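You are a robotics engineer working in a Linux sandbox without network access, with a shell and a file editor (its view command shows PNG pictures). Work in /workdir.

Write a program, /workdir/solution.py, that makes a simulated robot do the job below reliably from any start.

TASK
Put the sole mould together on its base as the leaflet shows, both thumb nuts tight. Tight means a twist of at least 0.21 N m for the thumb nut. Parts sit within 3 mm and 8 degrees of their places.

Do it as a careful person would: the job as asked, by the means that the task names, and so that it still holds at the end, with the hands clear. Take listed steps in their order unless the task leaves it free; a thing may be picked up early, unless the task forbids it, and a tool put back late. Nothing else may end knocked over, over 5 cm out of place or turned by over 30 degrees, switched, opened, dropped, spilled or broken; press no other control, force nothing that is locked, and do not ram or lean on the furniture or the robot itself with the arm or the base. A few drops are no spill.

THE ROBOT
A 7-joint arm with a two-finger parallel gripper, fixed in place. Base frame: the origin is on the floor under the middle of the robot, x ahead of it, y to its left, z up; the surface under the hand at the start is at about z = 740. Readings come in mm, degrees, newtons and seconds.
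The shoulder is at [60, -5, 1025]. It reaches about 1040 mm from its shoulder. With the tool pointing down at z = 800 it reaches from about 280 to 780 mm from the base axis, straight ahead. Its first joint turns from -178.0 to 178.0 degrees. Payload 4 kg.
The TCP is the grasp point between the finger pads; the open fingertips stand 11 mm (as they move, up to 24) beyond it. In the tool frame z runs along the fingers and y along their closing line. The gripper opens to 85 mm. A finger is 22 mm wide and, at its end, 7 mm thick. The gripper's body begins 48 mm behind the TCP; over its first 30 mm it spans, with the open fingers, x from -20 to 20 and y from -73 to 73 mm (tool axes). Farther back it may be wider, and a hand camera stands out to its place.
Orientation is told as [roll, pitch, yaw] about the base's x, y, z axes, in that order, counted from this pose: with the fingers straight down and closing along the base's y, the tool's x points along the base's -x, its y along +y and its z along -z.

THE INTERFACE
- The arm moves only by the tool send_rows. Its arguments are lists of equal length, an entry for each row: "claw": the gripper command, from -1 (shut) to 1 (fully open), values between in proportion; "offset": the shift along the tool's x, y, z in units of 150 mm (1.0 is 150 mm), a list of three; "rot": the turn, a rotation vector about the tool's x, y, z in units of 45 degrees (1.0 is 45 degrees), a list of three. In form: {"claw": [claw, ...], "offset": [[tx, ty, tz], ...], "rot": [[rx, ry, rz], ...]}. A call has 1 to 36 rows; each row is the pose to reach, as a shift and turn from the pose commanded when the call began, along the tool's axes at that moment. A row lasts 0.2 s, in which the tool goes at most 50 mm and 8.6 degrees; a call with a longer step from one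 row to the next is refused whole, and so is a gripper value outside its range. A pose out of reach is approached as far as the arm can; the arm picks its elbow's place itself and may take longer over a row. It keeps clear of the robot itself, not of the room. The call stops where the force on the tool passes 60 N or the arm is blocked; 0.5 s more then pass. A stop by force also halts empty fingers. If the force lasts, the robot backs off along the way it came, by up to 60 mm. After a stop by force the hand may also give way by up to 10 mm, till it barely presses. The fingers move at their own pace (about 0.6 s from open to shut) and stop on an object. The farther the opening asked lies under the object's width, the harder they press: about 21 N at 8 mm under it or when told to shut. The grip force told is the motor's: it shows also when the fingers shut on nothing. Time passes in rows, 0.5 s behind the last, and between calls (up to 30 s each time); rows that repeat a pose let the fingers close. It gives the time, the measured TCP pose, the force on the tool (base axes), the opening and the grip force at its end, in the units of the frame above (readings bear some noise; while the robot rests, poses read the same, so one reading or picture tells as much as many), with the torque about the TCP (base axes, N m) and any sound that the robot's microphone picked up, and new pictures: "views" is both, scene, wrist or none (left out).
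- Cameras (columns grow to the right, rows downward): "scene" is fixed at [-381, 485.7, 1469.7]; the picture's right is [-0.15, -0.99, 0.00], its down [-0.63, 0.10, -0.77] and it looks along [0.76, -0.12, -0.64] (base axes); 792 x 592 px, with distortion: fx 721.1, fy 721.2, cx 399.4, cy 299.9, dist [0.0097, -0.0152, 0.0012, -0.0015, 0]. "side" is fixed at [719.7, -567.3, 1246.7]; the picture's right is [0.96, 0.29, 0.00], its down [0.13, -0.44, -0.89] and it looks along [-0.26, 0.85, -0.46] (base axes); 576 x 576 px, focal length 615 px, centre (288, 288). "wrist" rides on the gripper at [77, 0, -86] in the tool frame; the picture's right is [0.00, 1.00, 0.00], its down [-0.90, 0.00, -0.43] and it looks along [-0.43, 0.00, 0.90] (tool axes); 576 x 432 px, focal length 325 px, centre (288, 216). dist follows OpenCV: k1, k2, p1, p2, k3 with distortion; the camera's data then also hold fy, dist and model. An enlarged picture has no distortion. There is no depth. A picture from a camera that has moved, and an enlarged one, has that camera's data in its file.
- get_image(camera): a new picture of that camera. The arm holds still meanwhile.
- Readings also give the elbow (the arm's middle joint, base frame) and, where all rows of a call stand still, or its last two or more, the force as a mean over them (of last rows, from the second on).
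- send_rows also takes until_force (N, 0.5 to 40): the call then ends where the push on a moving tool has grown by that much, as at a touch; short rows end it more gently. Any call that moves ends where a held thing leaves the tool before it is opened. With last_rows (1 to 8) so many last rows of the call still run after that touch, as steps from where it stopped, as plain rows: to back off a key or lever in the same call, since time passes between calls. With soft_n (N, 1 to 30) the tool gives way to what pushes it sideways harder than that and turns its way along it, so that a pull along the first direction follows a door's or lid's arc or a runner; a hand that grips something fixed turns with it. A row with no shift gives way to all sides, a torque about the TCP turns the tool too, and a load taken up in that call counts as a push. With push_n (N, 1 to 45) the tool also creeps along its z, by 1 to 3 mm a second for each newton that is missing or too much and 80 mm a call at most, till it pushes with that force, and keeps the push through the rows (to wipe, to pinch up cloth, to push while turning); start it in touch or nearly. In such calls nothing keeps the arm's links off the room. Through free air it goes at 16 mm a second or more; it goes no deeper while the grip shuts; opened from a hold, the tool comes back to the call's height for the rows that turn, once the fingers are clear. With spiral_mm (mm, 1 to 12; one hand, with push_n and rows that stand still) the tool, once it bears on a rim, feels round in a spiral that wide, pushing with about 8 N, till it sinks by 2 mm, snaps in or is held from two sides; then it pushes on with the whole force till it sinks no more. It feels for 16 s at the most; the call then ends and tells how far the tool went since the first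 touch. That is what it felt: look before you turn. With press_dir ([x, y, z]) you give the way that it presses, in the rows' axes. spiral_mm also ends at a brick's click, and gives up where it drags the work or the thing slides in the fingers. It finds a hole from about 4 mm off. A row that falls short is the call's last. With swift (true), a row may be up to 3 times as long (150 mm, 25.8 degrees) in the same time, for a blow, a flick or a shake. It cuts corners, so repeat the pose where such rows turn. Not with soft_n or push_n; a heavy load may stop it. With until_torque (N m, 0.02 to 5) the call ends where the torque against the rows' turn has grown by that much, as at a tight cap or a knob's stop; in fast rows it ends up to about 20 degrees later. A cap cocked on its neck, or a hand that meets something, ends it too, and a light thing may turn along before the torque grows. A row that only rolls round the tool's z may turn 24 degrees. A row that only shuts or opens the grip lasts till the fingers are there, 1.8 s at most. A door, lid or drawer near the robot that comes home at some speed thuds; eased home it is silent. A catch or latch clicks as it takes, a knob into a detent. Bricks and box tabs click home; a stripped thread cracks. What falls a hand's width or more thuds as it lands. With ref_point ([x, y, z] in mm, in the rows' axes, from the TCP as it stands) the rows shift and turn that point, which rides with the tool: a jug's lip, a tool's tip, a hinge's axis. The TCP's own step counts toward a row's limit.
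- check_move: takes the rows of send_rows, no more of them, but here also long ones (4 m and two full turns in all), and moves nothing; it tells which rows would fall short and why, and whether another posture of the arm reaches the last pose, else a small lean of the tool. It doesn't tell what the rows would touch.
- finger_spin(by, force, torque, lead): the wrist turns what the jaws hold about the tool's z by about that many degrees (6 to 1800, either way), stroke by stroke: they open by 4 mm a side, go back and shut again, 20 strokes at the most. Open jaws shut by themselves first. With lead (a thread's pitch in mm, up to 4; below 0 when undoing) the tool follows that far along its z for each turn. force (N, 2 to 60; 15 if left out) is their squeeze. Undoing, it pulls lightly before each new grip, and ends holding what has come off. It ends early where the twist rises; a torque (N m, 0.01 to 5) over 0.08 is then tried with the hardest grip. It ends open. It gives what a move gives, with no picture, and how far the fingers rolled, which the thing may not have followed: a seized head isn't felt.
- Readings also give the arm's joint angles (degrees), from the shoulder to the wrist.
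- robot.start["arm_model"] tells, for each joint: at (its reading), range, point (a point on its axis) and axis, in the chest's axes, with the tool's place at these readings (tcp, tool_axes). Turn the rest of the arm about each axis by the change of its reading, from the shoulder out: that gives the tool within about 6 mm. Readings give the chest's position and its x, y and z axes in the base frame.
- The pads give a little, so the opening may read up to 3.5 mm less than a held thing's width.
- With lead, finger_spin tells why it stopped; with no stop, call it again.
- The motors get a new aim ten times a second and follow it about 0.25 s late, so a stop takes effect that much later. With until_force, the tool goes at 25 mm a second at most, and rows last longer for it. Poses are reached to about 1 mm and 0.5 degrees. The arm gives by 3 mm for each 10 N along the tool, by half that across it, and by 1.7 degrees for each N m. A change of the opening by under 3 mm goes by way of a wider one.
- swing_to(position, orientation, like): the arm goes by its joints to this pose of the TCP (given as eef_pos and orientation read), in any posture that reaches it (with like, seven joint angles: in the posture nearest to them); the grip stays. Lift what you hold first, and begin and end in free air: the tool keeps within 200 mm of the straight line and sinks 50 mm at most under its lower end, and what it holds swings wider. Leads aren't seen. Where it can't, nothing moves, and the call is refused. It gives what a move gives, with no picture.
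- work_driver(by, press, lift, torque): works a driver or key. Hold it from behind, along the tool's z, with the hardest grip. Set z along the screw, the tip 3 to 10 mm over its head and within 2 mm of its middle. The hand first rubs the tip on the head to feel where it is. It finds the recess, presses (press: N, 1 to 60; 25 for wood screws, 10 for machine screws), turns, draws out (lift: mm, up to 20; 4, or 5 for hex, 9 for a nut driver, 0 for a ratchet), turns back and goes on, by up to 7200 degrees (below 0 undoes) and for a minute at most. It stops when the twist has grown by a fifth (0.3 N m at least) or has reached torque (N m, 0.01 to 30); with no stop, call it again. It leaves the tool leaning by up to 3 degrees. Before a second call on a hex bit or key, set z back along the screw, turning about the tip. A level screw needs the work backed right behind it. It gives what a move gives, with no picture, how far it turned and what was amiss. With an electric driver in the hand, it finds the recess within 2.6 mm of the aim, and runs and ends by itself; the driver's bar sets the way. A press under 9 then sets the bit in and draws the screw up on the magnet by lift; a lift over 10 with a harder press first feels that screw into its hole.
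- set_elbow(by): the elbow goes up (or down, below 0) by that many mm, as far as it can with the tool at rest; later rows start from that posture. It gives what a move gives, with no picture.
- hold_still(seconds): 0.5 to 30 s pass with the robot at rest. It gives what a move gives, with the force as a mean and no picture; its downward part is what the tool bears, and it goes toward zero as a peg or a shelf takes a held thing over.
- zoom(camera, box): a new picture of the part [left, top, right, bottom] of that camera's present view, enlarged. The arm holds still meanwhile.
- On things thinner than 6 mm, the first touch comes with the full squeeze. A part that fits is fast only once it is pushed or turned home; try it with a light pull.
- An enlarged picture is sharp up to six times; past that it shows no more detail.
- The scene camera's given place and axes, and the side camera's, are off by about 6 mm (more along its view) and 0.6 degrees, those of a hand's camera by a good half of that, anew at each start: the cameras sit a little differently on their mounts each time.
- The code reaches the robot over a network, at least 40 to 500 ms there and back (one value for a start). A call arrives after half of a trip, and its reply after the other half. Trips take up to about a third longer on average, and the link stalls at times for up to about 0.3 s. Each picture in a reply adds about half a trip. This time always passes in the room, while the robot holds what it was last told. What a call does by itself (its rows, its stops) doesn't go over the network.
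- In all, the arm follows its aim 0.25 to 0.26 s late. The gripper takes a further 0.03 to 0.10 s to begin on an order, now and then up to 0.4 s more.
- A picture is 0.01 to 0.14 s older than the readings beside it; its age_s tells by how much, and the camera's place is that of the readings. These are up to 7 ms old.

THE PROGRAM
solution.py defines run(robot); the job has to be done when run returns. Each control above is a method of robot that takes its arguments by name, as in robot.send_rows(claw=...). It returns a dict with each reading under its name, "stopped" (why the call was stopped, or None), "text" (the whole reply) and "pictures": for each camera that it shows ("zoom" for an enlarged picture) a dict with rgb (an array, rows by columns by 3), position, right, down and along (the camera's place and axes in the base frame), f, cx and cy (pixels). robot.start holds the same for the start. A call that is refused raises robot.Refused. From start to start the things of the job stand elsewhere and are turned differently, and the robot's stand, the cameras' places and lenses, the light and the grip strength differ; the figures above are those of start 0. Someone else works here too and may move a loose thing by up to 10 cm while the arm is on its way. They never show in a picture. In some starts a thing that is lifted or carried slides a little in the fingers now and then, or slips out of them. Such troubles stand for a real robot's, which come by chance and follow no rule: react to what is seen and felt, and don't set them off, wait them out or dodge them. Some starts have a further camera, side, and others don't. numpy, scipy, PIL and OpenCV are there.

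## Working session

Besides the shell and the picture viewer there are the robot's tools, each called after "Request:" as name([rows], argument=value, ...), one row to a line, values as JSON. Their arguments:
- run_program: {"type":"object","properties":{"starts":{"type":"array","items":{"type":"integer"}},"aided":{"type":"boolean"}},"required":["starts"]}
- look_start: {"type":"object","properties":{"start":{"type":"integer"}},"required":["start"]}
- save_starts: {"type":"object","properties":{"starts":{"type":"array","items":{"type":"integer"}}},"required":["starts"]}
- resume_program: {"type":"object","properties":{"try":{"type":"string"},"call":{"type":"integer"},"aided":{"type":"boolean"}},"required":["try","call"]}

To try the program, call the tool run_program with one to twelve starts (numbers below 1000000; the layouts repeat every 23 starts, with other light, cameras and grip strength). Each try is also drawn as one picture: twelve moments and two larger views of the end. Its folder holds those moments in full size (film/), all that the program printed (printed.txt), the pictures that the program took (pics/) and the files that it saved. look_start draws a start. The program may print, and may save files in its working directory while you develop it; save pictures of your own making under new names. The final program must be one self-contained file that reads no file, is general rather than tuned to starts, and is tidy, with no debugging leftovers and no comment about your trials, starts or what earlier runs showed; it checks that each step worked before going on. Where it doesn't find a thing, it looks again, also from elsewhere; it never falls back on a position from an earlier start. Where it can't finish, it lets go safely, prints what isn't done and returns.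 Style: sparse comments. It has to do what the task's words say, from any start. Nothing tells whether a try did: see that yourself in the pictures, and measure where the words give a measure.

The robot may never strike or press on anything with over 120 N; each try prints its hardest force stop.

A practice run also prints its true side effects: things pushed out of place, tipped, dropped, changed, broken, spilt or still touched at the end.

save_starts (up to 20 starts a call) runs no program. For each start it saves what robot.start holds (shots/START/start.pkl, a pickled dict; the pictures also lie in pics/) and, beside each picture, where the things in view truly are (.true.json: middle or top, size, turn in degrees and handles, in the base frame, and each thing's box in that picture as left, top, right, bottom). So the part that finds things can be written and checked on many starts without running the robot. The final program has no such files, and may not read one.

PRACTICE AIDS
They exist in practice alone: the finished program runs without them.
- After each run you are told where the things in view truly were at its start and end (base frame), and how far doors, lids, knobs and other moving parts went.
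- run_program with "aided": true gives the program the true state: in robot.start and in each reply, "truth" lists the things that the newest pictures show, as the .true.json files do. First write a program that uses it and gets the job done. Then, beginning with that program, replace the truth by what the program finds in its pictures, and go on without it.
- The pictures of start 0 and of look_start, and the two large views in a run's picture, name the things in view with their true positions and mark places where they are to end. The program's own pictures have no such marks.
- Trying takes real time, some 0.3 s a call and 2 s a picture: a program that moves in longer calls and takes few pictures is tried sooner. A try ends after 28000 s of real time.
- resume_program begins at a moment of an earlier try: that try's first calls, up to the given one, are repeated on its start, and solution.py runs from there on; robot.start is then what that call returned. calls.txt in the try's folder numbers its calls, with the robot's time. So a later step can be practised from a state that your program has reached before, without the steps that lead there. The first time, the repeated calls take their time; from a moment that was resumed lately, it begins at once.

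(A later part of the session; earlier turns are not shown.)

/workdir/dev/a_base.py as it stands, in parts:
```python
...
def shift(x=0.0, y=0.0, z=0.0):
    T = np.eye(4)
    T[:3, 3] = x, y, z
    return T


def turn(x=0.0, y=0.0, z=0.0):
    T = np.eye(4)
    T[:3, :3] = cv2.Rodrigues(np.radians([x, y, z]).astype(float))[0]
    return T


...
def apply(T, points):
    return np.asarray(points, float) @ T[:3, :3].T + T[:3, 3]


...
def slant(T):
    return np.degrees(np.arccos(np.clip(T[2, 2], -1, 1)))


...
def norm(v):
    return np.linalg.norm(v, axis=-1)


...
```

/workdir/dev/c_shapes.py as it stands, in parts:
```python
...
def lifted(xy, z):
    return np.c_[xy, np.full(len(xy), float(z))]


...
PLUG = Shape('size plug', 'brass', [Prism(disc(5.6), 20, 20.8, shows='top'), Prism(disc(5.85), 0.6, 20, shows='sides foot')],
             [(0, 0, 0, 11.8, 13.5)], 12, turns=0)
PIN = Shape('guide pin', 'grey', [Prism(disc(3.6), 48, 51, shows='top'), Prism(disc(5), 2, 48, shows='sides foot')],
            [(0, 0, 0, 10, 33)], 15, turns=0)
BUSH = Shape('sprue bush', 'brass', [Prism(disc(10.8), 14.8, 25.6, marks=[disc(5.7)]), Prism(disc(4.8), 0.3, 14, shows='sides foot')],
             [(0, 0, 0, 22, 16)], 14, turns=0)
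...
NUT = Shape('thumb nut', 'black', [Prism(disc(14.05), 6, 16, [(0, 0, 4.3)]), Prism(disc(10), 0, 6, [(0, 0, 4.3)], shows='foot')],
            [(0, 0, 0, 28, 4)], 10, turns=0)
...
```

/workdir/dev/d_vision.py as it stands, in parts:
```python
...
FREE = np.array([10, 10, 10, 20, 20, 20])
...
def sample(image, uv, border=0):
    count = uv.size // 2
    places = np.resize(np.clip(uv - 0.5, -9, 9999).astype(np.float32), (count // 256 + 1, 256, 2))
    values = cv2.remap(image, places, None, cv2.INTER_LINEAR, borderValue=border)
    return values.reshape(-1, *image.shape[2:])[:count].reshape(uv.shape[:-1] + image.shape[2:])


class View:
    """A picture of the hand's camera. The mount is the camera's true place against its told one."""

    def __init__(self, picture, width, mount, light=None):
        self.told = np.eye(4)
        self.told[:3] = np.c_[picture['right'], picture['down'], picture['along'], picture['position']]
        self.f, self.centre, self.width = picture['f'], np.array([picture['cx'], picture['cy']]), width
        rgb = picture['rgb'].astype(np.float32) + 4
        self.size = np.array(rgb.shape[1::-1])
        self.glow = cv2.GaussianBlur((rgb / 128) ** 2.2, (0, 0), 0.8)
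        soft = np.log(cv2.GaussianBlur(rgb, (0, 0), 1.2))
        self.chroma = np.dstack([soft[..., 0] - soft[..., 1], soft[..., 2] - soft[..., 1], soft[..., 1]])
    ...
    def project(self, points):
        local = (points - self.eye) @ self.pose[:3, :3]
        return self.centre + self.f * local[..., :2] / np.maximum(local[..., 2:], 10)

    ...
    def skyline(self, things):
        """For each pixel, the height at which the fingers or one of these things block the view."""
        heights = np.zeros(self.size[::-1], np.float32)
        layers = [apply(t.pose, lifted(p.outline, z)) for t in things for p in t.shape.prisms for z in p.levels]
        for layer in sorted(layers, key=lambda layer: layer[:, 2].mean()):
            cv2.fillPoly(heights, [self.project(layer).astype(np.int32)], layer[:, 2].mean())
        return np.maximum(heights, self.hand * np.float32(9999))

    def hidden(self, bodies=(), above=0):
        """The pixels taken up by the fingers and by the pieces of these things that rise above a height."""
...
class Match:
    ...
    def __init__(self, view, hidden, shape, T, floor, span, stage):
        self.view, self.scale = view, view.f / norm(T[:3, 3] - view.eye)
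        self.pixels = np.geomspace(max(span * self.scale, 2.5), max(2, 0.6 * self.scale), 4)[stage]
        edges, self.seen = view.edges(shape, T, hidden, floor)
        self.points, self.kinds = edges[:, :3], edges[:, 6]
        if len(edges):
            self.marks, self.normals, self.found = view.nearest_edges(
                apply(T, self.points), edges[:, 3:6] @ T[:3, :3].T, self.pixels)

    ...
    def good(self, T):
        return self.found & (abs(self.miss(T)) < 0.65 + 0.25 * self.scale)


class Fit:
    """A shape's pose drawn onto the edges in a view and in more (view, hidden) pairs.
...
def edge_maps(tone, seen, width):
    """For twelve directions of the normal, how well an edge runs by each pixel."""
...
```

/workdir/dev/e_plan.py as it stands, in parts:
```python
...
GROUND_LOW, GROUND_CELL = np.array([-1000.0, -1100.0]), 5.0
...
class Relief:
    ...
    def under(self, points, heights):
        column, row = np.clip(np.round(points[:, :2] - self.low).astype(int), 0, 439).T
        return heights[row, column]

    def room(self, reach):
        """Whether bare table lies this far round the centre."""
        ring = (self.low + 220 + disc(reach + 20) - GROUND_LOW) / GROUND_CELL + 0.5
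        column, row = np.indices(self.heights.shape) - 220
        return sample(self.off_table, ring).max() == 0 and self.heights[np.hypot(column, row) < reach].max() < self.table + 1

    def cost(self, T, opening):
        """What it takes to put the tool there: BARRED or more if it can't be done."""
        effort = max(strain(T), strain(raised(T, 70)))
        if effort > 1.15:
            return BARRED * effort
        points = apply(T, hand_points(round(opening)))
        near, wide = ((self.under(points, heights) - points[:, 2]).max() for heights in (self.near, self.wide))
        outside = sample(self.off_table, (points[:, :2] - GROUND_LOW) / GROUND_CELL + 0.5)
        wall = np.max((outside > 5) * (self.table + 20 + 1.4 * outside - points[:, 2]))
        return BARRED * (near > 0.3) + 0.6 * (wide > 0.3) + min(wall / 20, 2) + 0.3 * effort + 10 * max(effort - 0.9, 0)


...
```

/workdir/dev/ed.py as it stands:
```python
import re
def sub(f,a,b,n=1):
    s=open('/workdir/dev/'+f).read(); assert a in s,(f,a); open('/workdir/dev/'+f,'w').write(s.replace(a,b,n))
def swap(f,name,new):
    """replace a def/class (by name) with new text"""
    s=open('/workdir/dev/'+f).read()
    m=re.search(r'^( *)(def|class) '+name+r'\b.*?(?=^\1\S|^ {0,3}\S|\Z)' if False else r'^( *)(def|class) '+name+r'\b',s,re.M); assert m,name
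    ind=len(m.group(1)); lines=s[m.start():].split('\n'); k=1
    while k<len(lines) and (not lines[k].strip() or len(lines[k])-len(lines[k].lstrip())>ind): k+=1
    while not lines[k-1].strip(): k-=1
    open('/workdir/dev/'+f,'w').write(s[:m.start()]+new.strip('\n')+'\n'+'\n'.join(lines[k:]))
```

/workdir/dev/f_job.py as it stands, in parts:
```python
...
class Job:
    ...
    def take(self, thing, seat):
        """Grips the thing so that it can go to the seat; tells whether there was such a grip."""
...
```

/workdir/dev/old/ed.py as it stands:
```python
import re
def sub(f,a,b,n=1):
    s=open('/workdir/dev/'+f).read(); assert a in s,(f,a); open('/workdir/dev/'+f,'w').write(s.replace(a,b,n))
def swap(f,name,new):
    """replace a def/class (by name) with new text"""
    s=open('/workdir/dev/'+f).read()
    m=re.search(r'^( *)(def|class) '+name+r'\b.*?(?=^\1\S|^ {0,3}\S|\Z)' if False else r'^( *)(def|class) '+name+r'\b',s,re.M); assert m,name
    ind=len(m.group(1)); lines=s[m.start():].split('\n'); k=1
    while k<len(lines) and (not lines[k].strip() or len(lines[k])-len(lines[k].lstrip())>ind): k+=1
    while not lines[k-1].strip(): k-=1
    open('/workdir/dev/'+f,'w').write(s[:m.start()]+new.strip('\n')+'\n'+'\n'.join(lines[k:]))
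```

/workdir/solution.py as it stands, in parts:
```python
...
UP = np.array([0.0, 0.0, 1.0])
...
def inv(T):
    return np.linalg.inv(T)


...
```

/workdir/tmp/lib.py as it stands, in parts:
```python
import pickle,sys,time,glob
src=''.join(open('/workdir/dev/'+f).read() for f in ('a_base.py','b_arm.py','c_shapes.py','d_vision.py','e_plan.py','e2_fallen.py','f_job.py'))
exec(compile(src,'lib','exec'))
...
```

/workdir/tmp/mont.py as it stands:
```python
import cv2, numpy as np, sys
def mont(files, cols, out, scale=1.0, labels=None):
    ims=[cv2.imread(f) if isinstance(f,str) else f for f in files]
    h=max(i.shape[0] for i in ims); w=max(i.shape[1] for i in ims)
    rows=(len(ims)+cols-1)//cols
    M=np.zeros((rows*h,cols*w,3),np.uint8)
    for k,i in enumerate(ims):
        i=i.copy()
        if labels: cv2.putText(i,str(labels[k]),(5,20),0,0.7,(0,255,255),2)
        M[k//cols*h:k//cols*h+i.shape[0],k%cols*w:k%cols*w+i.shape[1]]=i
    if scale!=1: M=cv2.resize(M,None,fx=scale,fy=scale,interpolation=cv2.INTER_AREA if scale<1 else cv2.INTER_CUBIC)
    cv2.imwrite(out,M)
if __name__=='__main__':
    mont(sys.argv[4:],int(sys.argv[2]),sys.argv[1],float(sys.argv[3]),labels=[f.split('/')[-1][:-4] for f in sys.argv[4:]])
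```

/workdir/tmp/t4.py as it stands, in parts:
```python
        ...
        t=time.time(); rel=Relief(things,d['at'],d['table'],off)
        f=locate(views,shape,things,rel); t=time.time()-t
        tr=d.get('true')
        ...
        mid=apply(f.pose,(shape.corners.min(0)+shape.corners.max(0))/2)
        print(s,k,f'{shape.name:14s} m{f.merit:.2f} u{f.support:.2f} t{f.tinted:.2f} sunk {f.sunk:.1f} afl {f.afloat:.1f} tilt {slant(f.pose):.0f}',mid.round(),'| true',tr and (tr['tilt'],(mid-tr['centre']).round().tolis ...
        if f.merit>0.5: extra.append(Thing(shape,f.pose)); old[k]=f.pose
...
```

View /workdir/tmp/o.png

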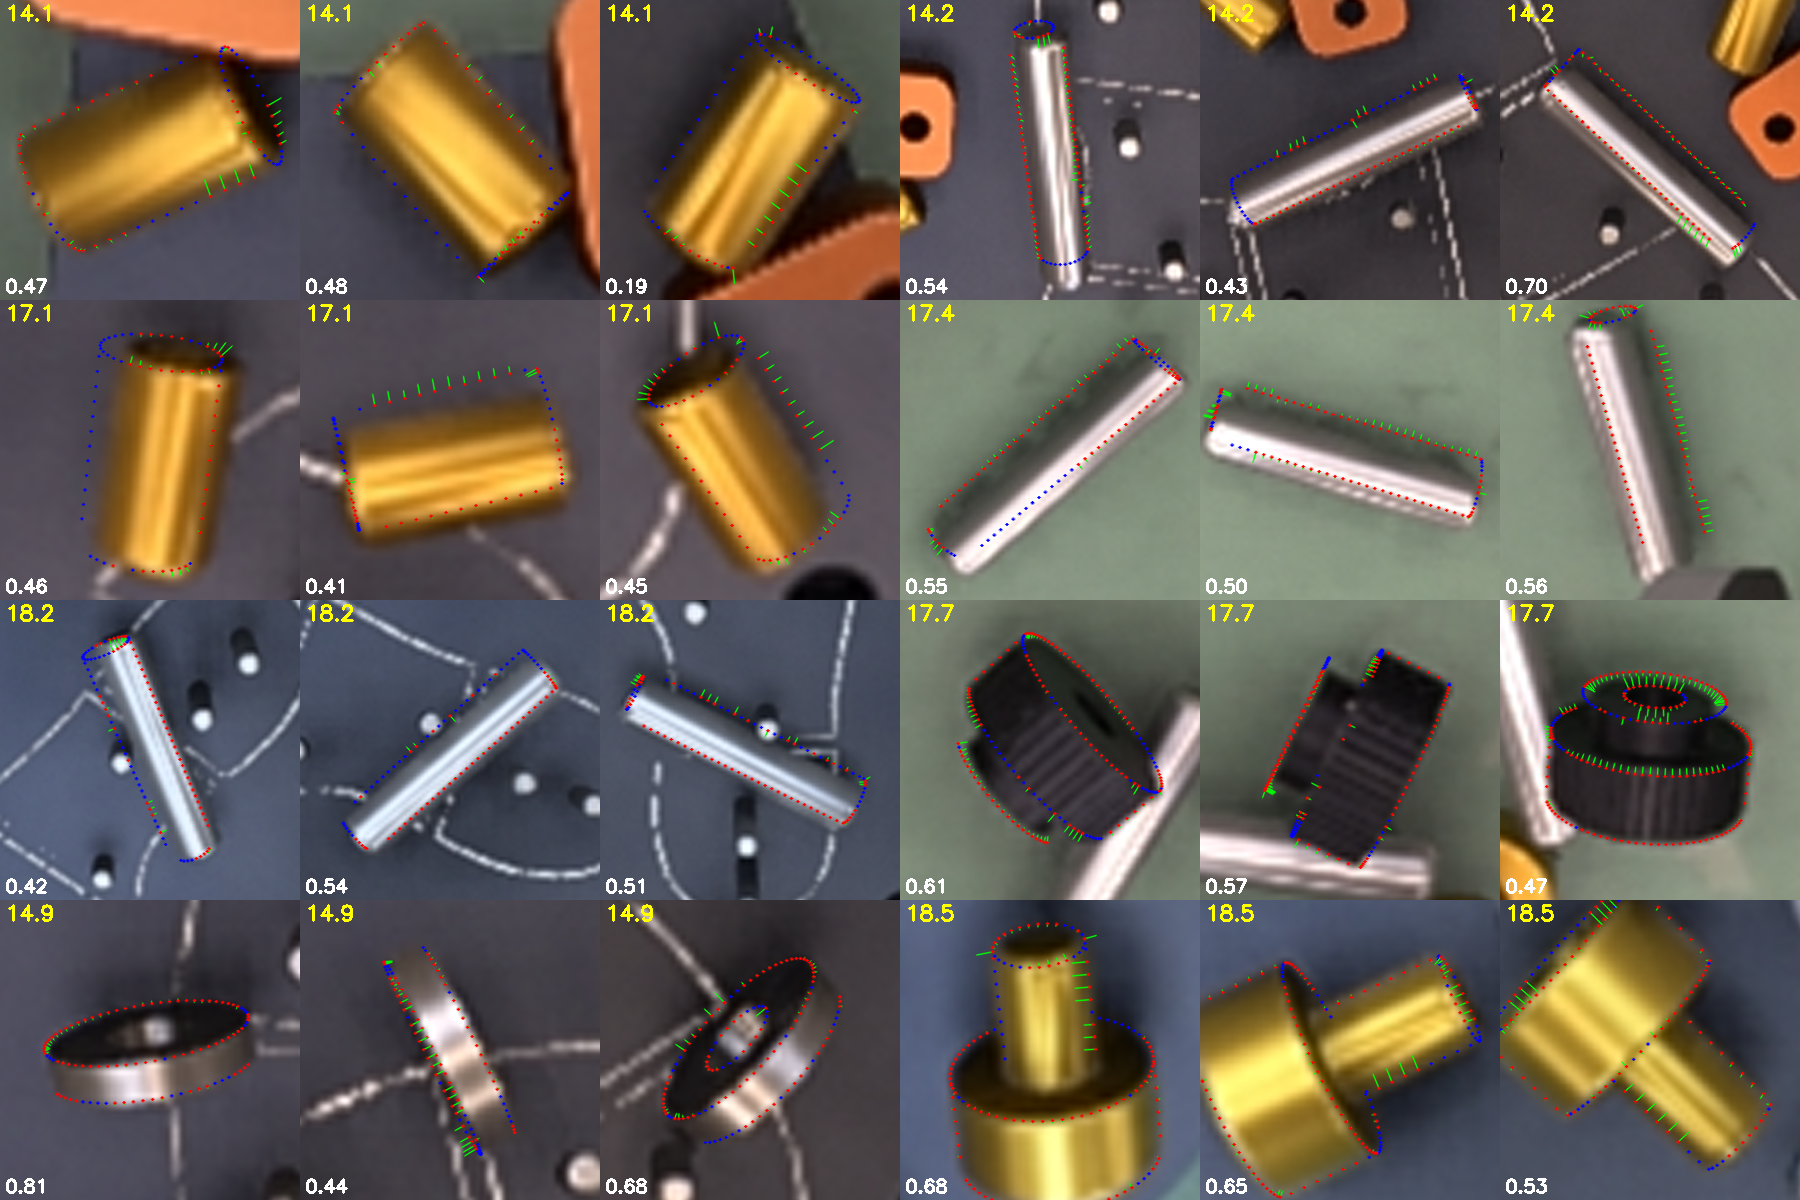

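```bash
cd /workdir/dev; cat > e2_fallen.py <<'E'
# ---------------------------------------------------------------- fallen parts

@lru_cache(None)
def attitudes(shape):
    """The ways that a part may come to lie, about its middle."""
    big, found = shape.size > 60, []
    for tilt in (0, 8, 16, 24, 90, 180) if big else np.arange(0, 181, 22.5):
        ring = 1 if tilt % 180 == 0 else 8 if big else int(16 * np.sin(np.radians(tilt)))
        for about in np.arange(ring if shape.turns else 1) * 360 / ring:
            for yaw in np.arange(0, 360 / max(shape.turns, 1) if shape.turns or ring > 1 else 1, 5 if big else 15):
                found.append(turn(z=yaw) @ turn(y=tilt) @ turn(z=about) @ shift(*-shape.middle))
    return found


def flipped(shape, T, x=180, y=0, z=0):
    return T @ shift(*shape.middle) @ turn(x, y, z) @ shift(*-shape.middle)


def unlike(shape, A, B):
    """How far apart two poses put the part's points."""
    points = shape.corners[::7] if shape.turns else shape.middle + np.outer([-1, 1], UP) * shape.size
    return norm(apply(A, points) - apply(B, points)).max()


class Silhouette(View):
    """A view cut down to one colour, in which a shiny part shows its outline alone."""
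    tolerance = 1.5

    def __init__(self, view, colour, base):
        self.__dict__.update(view.__dict__)
        plate = view.hidden([base]) > view.hidden()
        self.skin = view.colour(colour)
        if plate.any():
            self.skin[plate & (norm((view.chroma - np.median(view.chroma[plate], axis=0)) * [2, 2, 1]) < 0.33)] = 0
        self.glow = cv2.GaussianBlur(self.skin, (0, 0), 1.2)[..., None].repeat(3, 2) + 1

    def edges(self, shape, T, hidden, floor=0):
        edges, seen = super().edges(shape, T, hidden, floor)
        body = np.zeros_like(hidden)
        for prism in shape.prisms:
            cv2.fillConvexPoly(body, cv2.convexHull(self.project(apply(T, prism.corners)).astype(np.int32)), 1)
        return edges[sample(cv2.erode(body, np.ones((5, 5))), self.project(apply(T, edges[:, :3]))) == 0], seen


class Search:
    """Looks in several views for a part that may lie in any way."""

    def __init__(self, views, shape, things, relief):
        self.views, self.shape, self.things, self.relief = views, shape, things, relief
        self.outlines = [Silhouette(view, shape.colour, things[0]) for view in views]
        inside = shape.middle + 0.8 * (shape.surface - shape.middle) if shape.size < 60 else lifted(shape.skin, shape.middle[2])
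        self.inside = np.random.default_rng(0).permutation(inside)

    def suspects(self):
        """Groups of places where the part's middle may be, first those whose colour nothing else explains."""
        shape, relief = self.shape, self.relief
        cell = np.clip(shape.size / 8, 2, 6)
        steps = np.arange(10, 430, cell).astype(int)
        column, row, z = (a.ravel() for a in np.meshgrid(steps, steps, relief.table + np.arange(2, 80, cell)))
        highest = cv2.dilate(relief.heights, np.ones((int(shape.size) * 2,) * 2))
        keep = (z > relief.solid[row, column] + 1) & (z < highest[row, column] + min(shape.size, 30))
        places = np.c_[relief.low + np.c_[column, row], z][keep]
        places = places[relief.outside(places) < 15]
        seen, tinted, fresh = np.zeros((3, len(places)))
        for view in self.outlines:
            uv = view.project(places)
            visible = sample(view.skyline(self.things), uv, 9999) < places[:, 2]
            solid = cv2.morphologyEx(cv2.morphologyEx(view.skin, cv2.MORPH_OPEN, np.ones((3, 3))), cv2.MORPH_CLOSE, np.ones((13, 13)))
            colour = visible * sample(solid, uv)
            alike = view.hidden([t for t in self.things if t.shape.colour == shape.colour])
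            seen, tinted, fresh = seen + visible, tinted + colour, fresh + colour * (sample(alike, uv) == 0)
        keep = (tinted > 1.5) & (tinted > 0.6 * seen)
        places, weights = places[keep], (0.02 + (fresh[keep] / seen[keep]) ** 2) * (tinted[keep] / seen[keep]) ** 3
        for _ in range(6):
            if not len(places):
                return
            probes = places[::1 + len(places) // 400]
            heaps = [weights[group].sum() for group in cKDTree(places).query_ball_point(probes, 0.7 * shape.size)]
            if max(heaps) * cell ** 3 < 0.004 * shape.size ** 3:
                return
            near = norm(places - probes[np.argmax(heaps)]) < max(30, shape.size)
            yield places[near]
            places, weights = places[~near], weights[~near]

    def rough_poses(self, places):
        """The poses round these places that agree best with the edges and colours of the views."""
        shape, centre, sights, scored, best = self.shape, places.mean(0), [], [], []
        for view, outline in zip(self.views, self.outlines):
            uv, scale = view.project(centre), view.f / norm(centre - view.eye)
            if (uv > 10).all() and (uv < view.size - 10).all():
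                seen, stride = 1 - view.hidden().astype(np.float32), np.array([1, view.size[0]])
                maps = edge_maps(170 * view.glow ** 0.25, seen, 1 + 2 * int(np.clip(shape.size / 14, 1.5, 4) * scale))
                sights.append((view, uv, stride, view.project(places).astype(int) @ stride, maps, np.maximum(outline.skin, 0.6 * (1 - seen))))
        for attitude in attitudes(shape) if sights else ():
            T = shift(*centre) @ attitude
            inside = apply(T, self.inside[:16])
            tint = np.mean([skin.take(at[:, None] + np.round(view.project(inside) - uv).astype(int) @ stride, mode='clip').mean(1)
                            for view, uv, stride, at, _, skin in sights], axis=0)
            keep, score = np.argsort(-tint)[:150], 0
            if tint[keep[0]] < 0.5:
                continue
            for view, uv, stride, at, maps, _ in sights:
                edges = np.vstack([prism.edges(apply(inv(T), view.eye)) for prism in shape.prisms])
                edges = edges[::1 + len(edges) // 50]
                points = view.project(apply(T, edges[:, :3]))
                along = view.project(apply(T, edges[:, :3] + 0.1 * edges[:, 3:6])) - points
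                bins = np.round(np.arctan2(along[:, 1], along[:, 0]) * 12 / np.pi + 6).astype(int) % 12
                offsets = bins * maps[0].size + np.round(points - uv).astype(int) @ stride
                score = score + maps.take(at[keep, None] + offsets, mode='clip').mean(1) / len(sights)
            score *= 0.3 + 0.7 * np.minimum(tint[keep] / 0.85, 1)
            scored.append((score.max(), shift(*places[keep[score.argmax()]]) @ attitude))
        for score, T in sorted(scored, key=lambda s: -s[0])[:200]:
            if len(best) < 8 and score > 0.25 and all(unlike(shape, T, other) > 0.3 * shape.size for other in best):
                best.append(T)
        return best

    def fit(self, guess, span=4):
        """A fit in all views and axes. Its merit is low unless it has the part's colour and rests on something."""
        shape, relief = self.shape, self.relief
        views = self.outlines if shape in (PIN, PLUG, BUSH, NUT) and 30 < slant(guess) < 150 else self.views
        first, *more = [(view, view.hidden(self.things, apply(guess, shape.corners)[:, 2].max())) for view in views]
        for span in (span, span / 2, 2):
            fit = Fit(first[0], shape, guess, FREE, first[1], span, more=more)
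            guess = fit.pose
            if fit.support < 0.3:
                break
        points, inside = apply(guess, shape.surface), apply(guess, self.inside)
        sunk = np.percentile(relief.under(points, relief.solid) - points[:, 2], 98)
        afloat = (points[:, 2] - relief.under(points, relief.wide)).min()
        tints = np.array([sample(np.where(view.hand, np.nan, view.skin), view.project(inside), np.nan) for view in self.outlines])
        tint = np.nansum(tints) / max(np.isfinite(tints).sum(), 1)
        fit.sunk, fit.afloat, fit.tinted = sunk, afloat, tint
        fit.merit = fit.support * min(0.45 + 0.8 * tint, 1) * np.clip(1.25 - max(sunk, afloat) / 8, 0, 1) * (len(fit.matches) > 1)
        return fit

    def best(self):
        """The best fit of all, or None."""
        shape, fits = self.shape, []
        for places in self.suspects():
            fits += [self.fit(T, max(4, shape.size / 7)) for T in self.rough_poses(places)]
            if any(fit.merit > 0.75 for fit in fits):
                break
        for T in [fit.pose for fit in sorted(fits, key=lambda f: -f.support)[:1]]:
            fits += [self.fit(flipped(shape, T, *half)) for half in 180 * np.eye(3)[:3 if shape.turns else 1]]
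        return max(fits, key=lambda f: f.merit, default=None)


E
cat > /tmp/x.py <<'E'
from ed import *
sub('e_plan.py',"    def room(self, reach):","""    def outside(self, points):
        \"\"\"How far the points are from what is known to be table.\"\"\"
        return sample(self.off_table, (points[:, :2] - GROUND_LOW) / GROUND_CELL + 0.5)

    def room(self, reach):""")
sub('e_plan.py',"outside = sample(self.off_table, (points[:, :2] - GROUND_LOW) / GROUND_CELL + 0.5)","outside = self.outside(points)")
sub('d_vision.py',"< 0.65 + 0.25 * self.scale)","< self.view.tolerance + 0.25 * self.scale)")
sub('d_vision.py','''against its told one."""\n''','''against its told one."""\n    tolerance = 0.65\n''')
sub('d_vision.py',"max(2, 0.6 * self.scale), 4)","max(1.35 + view.tolerance, 0.6 * self.scale), 4)")
sub('d_vision.py',"    count = uv.size // 2\n","    count = uv.size // 2\n")
E
PYTHONPATH=. python3 /tmp/x.py; cd ../tmp; sed -i 's/f=locate(views,shape,things,rel)/f=Search(views,shape,things,rel).best()/' t4.py;  export OMP_NUM_THREADS=1 OPENBLAS_NUM_THREADS=1; python3 t4.py 14,16 > a.txt 2>&1 & python3 t4.py 17,18 > b.txt 2>&1; wait; cat a.txt b.txt
```

```text
14 0 heel core      m0.95 u0.95 t0.99 sunk 0.7 afl -0.8 tilt 179 [496. 358. 764.] | true (0, [-0.0, -1.0, 0.0]) 12s
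14 1 size plug      m0.86 u0.86 t0.99 sunk -0.3 afl -2.4 tilt 60 [480. 371. 768.] | true (90, [21.0, -2.0, 2.0]) 7s
14 2 guide pin      m0.52 u0.52 t0.78 sunk -0.0 afl -1.3 tilt 85 [469. 334. 767.] | true (90, [-2.0, -2.0, 2.0]) 14s
14 3 waist insert   m0.97 u0.97 t0.91 sunk 1.1 afl -18.8 tilt 0 [452. 368. 765.] | true (0, [-1.0, -1.0, -1.0]) 7s
14 4 guide pin      m0.87 u0.87 t1.00 sunk -0.8 afl -0.2 tilt 81 [658. 452. 749.] | true (90, [171.0, 164.0, -16.0]) 9s
14 5 heel insert    m0.80 u0.80 t0.72 sunk -0.3 afl 0.3 tilt 90 [306. 301. 759.] | true (90, [-0.0, -1.0, 0.0]) 26s
14 6 sprue bush     m0.85 u0.85 t1.00 sunk 0.4 afl -8.6 tilt 178 [462. 278. 773.] | true (180, [-1.0, -1.0, -0.0]) 4s
14 7 toe insert     m0.93 u0.93 t0.99 sunk -0.5 afl -5.9 tilt 1 [453. 357. 778.] | true (0, [-0.0, -0.0, 0.0]) 11s
14 8 ball insert    m0.74 u0.74 t0.99 sunk 1.2 afl -15.3 tilt 2 [461. 323. 775.] | true (2, [0.0, -1.0, -0.0]) 22s
14 9 washer         m0.76 u0.84 t1.00 sunk 2.8 afl -3.3 tilt 83 [497. 236. 768.] | true (90, [-18.0, -75.0, -2.0]) 12s
14 10 thumb nut      m0.68 u0.68 t0.98 sunk -0.1 afl 0.1 tilt 179 [364. 435. 749.] | true None 9s
14 11 blue side frame m0.98 u0.98 t1.00 sunk 0.1 afl -1.2 tilt 8 [321. 437. 764.] | true (8, [-0.0, -0.0, -0.0]) 7s
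14 12 lid            m0.03 u0.09 t0.40 sunk 6.0 afl -50.6 tilt 100 [439. 279. 796.] | true (18, [-58.0, -12.0, 6.0]) 13s
16 0 heel core      m0.98 u0.98 t1.00 sunk 1.0 afl -1.0 tilt 178 [468. 572. 744.] | true (0, [-0.0, 0.0, -0.0]) 5s
16 1 size plug      m0.85 u0.85 t1.00 sunk -1.3 afl 1.0 tilt 89 [473. 260. 767.] | true (88, [1.0, 0.0, 1.0]) 2s
16 2 guide pin      m0.67 u0.67 t0.86 sunk 1.7 afl -1.9 tilt 91 [423. 335. 763.] | true (90, [144.0, -1.0, 18.0]) 7s
16 3 waist insert   m0.94 u0.94 t0.85 sunk 0.5 afl -9.0 tilt 1 [488. 343. 766.] | true (0, [0.0, 1.0, -0.0]) 6s
16 4 guide pin      m0.55 u0.55 t1.00 sunk -1.9 afl 0.9 tilt 133 [453.  60. 760.] | true (0, [-128.0, -172.0, -5.0]) 8s
16 5 heel insert    m0.94 u0.94 t0.95 sunk -0.6 afl -1.0 tilt 167 [528. 283. 770.] | true (0, [40.0, -59.0, 4.0]) 6s
16 6 sprue bush     m0.92 u0.92 t1.00 sunk 1.5 afl -3.3 tilt 62 [350. 384. 747.] | true (67, [-2.0, 0.0, -2.0]) 3s
16 7 toe insert     m0.99 u0.99 t0.99 sunk 0.6 afl -0.7 tilt 1 [558. 437. 746.] | true (0, [-0.0, 0.0, -0.0]) 6s
16 8 thumb nut      m0.96 u0.96 t0.88 sunk -0.4 afl 0.3 tilt 1 [349. 351. 748.] | true None 3s
16 9 ball insert    m0.94 u0.94 t0.98 sunk 0.3 afl -0.4 tilt 180 [292. 516. 746.] | true (180, [-1.0, 0.0, -0.0]) 7s
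16 10 washer         m1.00 u1.00 t0.78 sunk -0.3 afl 0.3 tilt 0 [569. 170. 742.] | true (0, [-0.0, 1.0, 0.0]) 3s
16 11 thumb nut      m0.70 u0.91 t0.41 sunk -0.5 afl 0.5 tilt 0 [409. 404. 768.] | true None 7s
16 12 blue side frame m0.82 u0.93 t0.97 sunk 3.0 afl -35.6 tilt 16 [459. 285. 775.] | true (17, [-0.0, 1.0, 0.0]) 7s
17 0 heel core      m0.96 u0.96 t1.00 sunk 0.2 afl -0.3 tilt 179 [216. 414. 744.] | true (0, [0.0, -0.0, -0.0]) 11s
17 1 size plug      m0.84 u0.84 t1.00 sunk 1.7 afl -2.0 tilt 113 [481. 328. 766.] | true (90, [2.0, 1.0, 0.0]) 7s
17 2 guide pin      m0.89 u0.89 t0.98 sunk -1.7 afl 1.4 tilt 92 [465. 104. 746.] | true (90, [-30.0, -86.0, 1.0]) 8s
17 3 waist insert   m0.96 u0.96 t0.85 sunk 0.3 afl -18.9 tilt 0 [440. 304. 765.] | true (0, [1.0, -1.0, -1.0]) 6s
17 4 guide pin      m0.86 u0.86 t0.98 sunk -0.6 afl 0.1 tilt 88 [337. 262. 745.] | true (90, [-35.0, -17.0, 0.0]) 4s
17 5 heel insert    m0.91 u0.91 t0.95 sunk -1.3 afl -44.4 tilt 32 [456. 285. 775.] | true (0, [17.0, -20.0, 9.0]) 7s
17 6 sprue bush     m0.84 u0.84 t1.00 sunk 0.2 afl -11.5 tilt 178 [335. 226. 752.] | true (180, [0.0, -0.0, -1.0]) 5s
17 7 thumb nut      m0.35 u0.35 t0.70 sunk -2.3 afl -5.9 tilt 130 [349. 254. 761.] | true None 8s
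17 8 ball insert    m0.92 u0.92 t0.99 sunk -0.7 afl -0.4 tilt 11 [468. 393. 770.] | true (11, [0.0, -1.0, -1.0]) 7s
17 9 washer         m0.98 u0.98 t0.99 sunk -0.1 afl -16.2 tilt 1 [508. 328. 761.] | true (180, [-0.0, -1.0, -1.0]) 3s
17 10 thumb nut      m0.36 u0.42 t0.87 sunk 3.1 afl -19.3 tilt 92 [465. 334. 771.] | true None 9s
17 11 blue side frame m0.90 u0.90 t0.98 sunk 1.0 afl -8.4 tilt 8 [415. 375. 783.] | true (8, [0.0, -1.0, -2.0]) 6s
17 12 lid            m0.98 u0.98 t0.91 sunk 0.3 afl -9.3 tilt 18 [515. 392. 787.] | true (18, [0.0, -1.0, -1.0]) 11s
18 0 heel core      m0.98 u0.98 t0.79 sunk 0.8 afl -0.8 tilt 1 [495. 513. 764.] | true (0, [2.0, -1.0, -0.0]) 6s
18 1 size plug      m0.71 u0.86 t0.98 sunk 3.4 afl -5.0 tilt 72 [316. 437. 744.] | true (90, [-0.0, -0.0, -2.0]) 6s
18 2 guide pin      m0.52 u0.52 t0.78 sunk -3.1 afl -12.8 tilt 92 [567. 396. 768.] | true (90, [0.0, -2.0, 3.0]) 12s
18 3 waist insert   m0.95 u0.95 t0.89 sunk 0.8 afl -9.5 tilt 1 [532. 448. 765.] | true (0, [2.0, -0.0, -1.0]) 8s
18 4 heel insert    m0.97 u0.97 t1.00 sunk 0.3 afl -12.4 tilt 0 [348. 418. 746.] | true (0, [2.0, -0.0, -0.0]) 7s
18 5 sprue bush     m0.56 u0.56 t0.95 sunk 0.6 afl -1.7 tilt 101 [524. 406. 771.] | true (90, [2.0, -0.0, 0.0]) 5s
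18 6 toe insert     m0.95 u0.95 t0.95 sunk -0.1 afl -4.4 tilt 165 [494. 472. 769.] | true (165, [1.0, 0.0, -1.0]) 6s
18 7 thumb nut      m0.80 u0.85 t0.62 sunk -0.2 afl -8.2 tilt 13 [563. 465. 769.] | true None 4s
18 8 washer         m1.00 u1.00 t1.00 sunk -0.1 afl 0.0 tilt 1 [565. 246. 742.] | true (180, [2.0, -1.0, 0.0]) 3s
18 9 thumb nut      m0.91 u0.91 t0.97 sunk 0.5 afl -0.6 tilt 1 [407. 457. 748.] | true None 3s
18 10 blue side frame m0.94 u0.94 t1.00 sunk 1.6 afl -11.8 tilt 7 [555. 429. 787.] | true (7, [1.0, 0.0, -1.0]) 6s
18 11 lid            m0.11 u0.14 t0.45 sunk 2.3 afl -49.8 tilt 98 [474. 452. 806.] | true (19, [-110.0, -27.0, 10.0]) 19s
```

```bash
cd /workdir/dev; cat > /tmp/x.py <<'E'
from ed import *
swap('e2_fallen.py','Silhouette','''
class Silhouette(View):
    """A view cut down to one colour, in which a shiny part shows its outline alone."""
    tolerance = 1.5

    def __init__(self, view, colour, base):
        self.__dict__.update(view.__dict__)
        self.skin, plate = view.colour(colour), view.hidden([base]) > view.hidden()
        bare = view.chroma[plate & (view.colour('navy') > 0)]
        if len(bare) > 100:
            self.skin[plate & (norm((view.chroma - np.median(bare, axis=0)) * [2, 2, 1]) < 0.33)] = 0
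        self.glow = cv2.GaussianBlur(self.skin, (0, 0), 1.2)[..., None].repeat(3, 2) + 1

    def body(self, shape, T):
        mask = np.zeros_like(self.hand)
        for prism in shape.prisms:
            cv2.fillConvexPoly(mask, cv2.convexHull(self.project(apply(T, prism.corners)).astype(np.int32)), 1)
        return mask

    def edges(self, shape, T, hidden, floor=0):
        edges, seen = super().edges(shape, T, hidden, floor)
        inside = cv2.erode(self.body(shape, T), np.ones((5, 5)))
        return edges[sample(inside, self.project(apply(T, edges[:, :3]))) == 0], seen

    def overlap(self, shape, T, hidden):
        """The colour well inside the outline, less that just outside it."""
        body, scale = self.body(shape, T), self.f / norm(T[:3, 3] - self.eye)
        depth = (cv2.distanceTransform(body, cv2.DIST_L2, 3) - cv2.distanceTransform(1 - body, cv2.DIST_L2, 3)) / scale
        inner, outer = (self.skin[zone & (hidden == 0)] for zone in (depth > 2.5, abs(depth + 3.5) < 1.5))
        return inner.mean() * (1 - outer.mean()) if len(inner) and len(outer) else 0.0
''')
swap('e2_fallen.py','fit','''
    def fit(self, guess, span=4):
        """A fit in all views and axes. Its merit is low unless it has the part's colour and rests on something."""
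        shape, relief = self.shape, self.relief
        shiny = shape in (PIN, PLUG, BUSH, NUT) and 30 < slant(guess) < 150
        slack = FREE * [1, 1, 1, 1, 0.001 if shiny and abs(slant(guess) - 90) < 1 else 1, 1]
        top = apply(guess, shape.corners)[:, 2].max()
        first, *more = [(view, view.hidden(self.things, top)) for view in (self.outlines if shiny else self.views)]
        for span in (span, span / 2, 2):
            fit = Fit(first[0], shape, guess, slack, first[1], span, more=more)
            guess = fit.pose
            if fit.support < 0.3:
                break
        points, inside = apply(guess, shape.surface), apply(guess, self.inside)
        sunk = np.percentile(relief.under(points, relief.solid) - points[:, 2], 98)
        gaps = points[:, 2] - relief.under(points, relief.wide)
        feet = points[gaps < max(gaps.min(), 0, -sunk) + 2, :2].astype(np.float32)
        toppling = -cv2.pointPolygonTest(cv2.convexHull(feet), apply(guess, shape.middle)[:2].tolist(), True)
        tints = np.array([sample(np.where(view.hand, np.nan, view.skin), view.project(inside), np.nan) for view in self.outlines])
        tint = np.nansum(tints) / max(np.isfinite(tints).sum(), 1)
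        fit.overlap = 0
        if shiny and fit.matches:
            fit.overlap = np.mean([m.view.overlap(shape, guess, m.view.hidden(self.things, top)) for m in fit.matches])
            fit.support = 0.4 * fit.support + 0.6 * fit.overlap
        fit.sunk, fit.afloat, fit.tinted, fit.toppling = sunk, gaps.min(), tint, toppling
        resting = np.clip(1.25 - max(sunk, gaps.min()) / 8, 0, 1) * np.clip(1 - toppling / 25, 0.8, 1)
        fit.merit = fit.support * min(0.2 + 1.1 * tint, 1) * resting * (len(fit.matches) > 1)
        return fit
''')
E
PYTHONPATH=. python3 /tmp/x.py; cd ../tmp; sed -i 's/t{f.tinted:.2f} sunk/t{f.tinted:.2f} o{f.overlap:.2f} top {f.toppling:.0f} sunk/' t4.py;  export OMP_NUM_THREADS=1 OPENBLAS_NUM_THREADS=1; python3 t4.py 14,16 pin,plug,bush,nut,washer,lid > a.txt 2>&1 & python3 t4.py 17,18 pin,plug,bush,nut,washer,lid > b.txt 2>&1; wait; cat a.txt b.txt; python3 -c "
from mont import mont
mont(['f14.png','f16.png','f17.png','f18.png'],1,'o.png',0.8)"
```

```text
14 1 size plug      m0.94 u0.94 t0.99 o1.00 top -3 sunk -0.3 afl -2.4 tilt 60 [480. 371. 768.] | true (90, [21.0, -2.0, 2.0]) 6s
14 2 guide pin      m0.72 u0.72 t0.80 o0.85 top -2 sunk -0.0 afl -1.6 tilt 85 [469. 334. 767.] | true (90, [-2.0, -2.0, 2.0]) 11s
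14 4 guide pin      m0.80 u0.80 t1.00 o0.83 top -3 sunk -1.5 afl 1.3 tilt 91 [649. 462. 747.] | true (90, [162.0, 174.0, -18.0]) 9s
14 6 sprue bush     m0.85 u0.85 t1.00 o0.00 top -10 sunk 0.4 afl -8.6 tilt 178 [462. 278. 773.] | true (180, [-1.0, -1.0, -0.0]) 3s
14 9 washer         m0.80 u0.86 t1.00 o0.00 top -1 sunk 2.6 afl -3.1 tilt 97 [498. 236. 768.] | true (90, [-17.0, -75.0, -2.0]) 7s
14 10 thumb nut      m0.68 u0.68 t0.98 o0.00 top -14 sunk -0.1 afl 0.0 tilt 179 [364. 435. 749.] | true None 10s
14 12 lid            m0.95 u0.95 t0.95 o0.00 top -32 sunk -3.7 afl -50.3 tilt 18 [496. 290. 790.] | true (18, [-1.0, -1.0, -0.0]) 11s
16 1 size plug      m0.94 u0.94 t1.00 o1.00 top -4 sunk -0.8 afl 0.5 tilt 94 [472. 260. 767.] | true (88, [0.0, 0.0, 1.0]) 5s
16 2 guide pin      m0.78 u0.79 t0.88 o0.83 top -5 sunk 2.1 afl -2.1 tilt 90 [423. 335. 763.] | true (90, [144.0, -1.0, 18.0]) 5s
16 4 guide pin      m0.60 u0.62 t1.00 o0.68 top -1 sunk 2.3 afl -3.5 tilt 78 [437.  60. 746.] | true (0, [-144.0, -172.0, -19.0]) 10s
16 6 sprue bush     m0.97 u0.97 t1.00 o1.00 top -7 sunk 1.5 afl -3.3 tilt 62 [350. 384. 747.] | true (67, [-2.0, 0.0, -2.0]) 4s
16 8 thumb nut      m0.96 u0.96 t0.88 o0.00 top -10 sunk -0.4 afl 0.3 tilt 1 [349. 351. 748.] | true None 3s
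16 10 washer         m1.00 u1.00 t0.78 o0.00 top -11 sunk -0.3 afl 0.3 tilt 0 [569. 170. 742.] | true (0, [-0.0, 1.0, 0.0]) 5s
16 11 thumb nut      m0.55 u0.92 t0.36 o0.00 top -10 sunk -0.5 afl 0.5 tilt 0 [409. 404. 768.] | true None 7s
17 1 size plug      m0.94 u0.94 t1.00 o1.00 top -2 sunk 1.7 afl -2.0 tilt 113 [481. 328. 766.] | true (90, [2.0, 1.0, 0.0]) 5s
17 2 guide pin      m0.96 u0.96 t0.98 o1.00 top -3 sunk -1.7 afl 1.4 tilt 92 [465. 104. 746.] | true (90, [-30.0, -86.0, 1.0]) 7s
17 4 guide pin      m0.94 u0.94 t0.98 o1.00 top -3 sunk -1.3 afl 0.9 tilt 92 [338. 261. 746.] | true (90, [-34.0, -18.0, 1.0]) 3s
17 6 sprue bush     m0.84 u0.84 t1.00 o0.00 top -10 sunk 0.2 afl -9.1 tilt 178 [335. 226. 752.] | true (180, [0.0, -0.0, -1.0]) 3s
17 7 thumb nut      m0.49 u0.51 t0.70 o0.61 top -2 sunk -1.8 afl -6.4 tilt 130 [349. 254. 761.] | true None 8s
17 9 washer         m0.98 u0.98 t0.99 o0.00 top -11 sunk -0.1 afl -16.2 tilt 1 [508. 328. 761.] | true (180, [-0.0, -1.0, -1.0]) 2s
17 10 thumb nut      m0.57 u0.57 t0.77 o0.76 top -5 sunk -11.6 afl 0.1 tilt 70 [352. 264. 764.] | true None 8s
17 12 lid            m0.98 u0.98 t0.96 o0.00 top -48 sunk 0.3 afl -9.3 tilt 18 [515. 392. 787.] | true (18, [0.0, -1.0, -1.0]) 11s
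18 1 size plug      m0.76 u0.93 t0.98 o0.97 top -5 sunk 3.4 afl -5.0 tilt 72 [316. 437. 744.] | true (90, [-0.0, -0.0, -2.0]) 6s
18 2 guide pin      m0.74 u0.74 t0.83 o0.89 top -5 sunk -1.8 afl -13.4 tilt 90 [568. 397. 767.] | true (90, [1.0, -1.0, 2.0]) 13s
18 5 sprue bush     m0.81 u0.81 t0.95 o0.99 top -0 sunk 0.6 afl -1.7 tilt 101 [524. 406. 771.] | true (90, [2.0, -0.0, 0.0]) 4s
18 7 thumb nut      m0.53 u0.84 t0.39 o0.00 top -8 sunk -0.2 afl -8.4 tilt 13 [563. 465. 769.] | true None 5s
18 8 washer         m1.00 u1.00 t1.00 o0.00 top -11 sunk -0.1 afl 0.0 tilt 1 [565. 246. 742.] | true (180, [2.0, -1.0, 0.0]) 2s
18 9 thumb nut      m0.91 u0.91 t0.97 o0.00 top -10 sunk 0.5 afl -0.6 tilt 1 [407. 457. 748.] | true None 3s
18 11 lid            m0.78 u0.98 t0.96 o0.00 top 38 sunk 1.6 afl -19.7 tilt 19 [585. 479. 795.] | true (19, [1.0, -0.0, -1.0]) 11s
```

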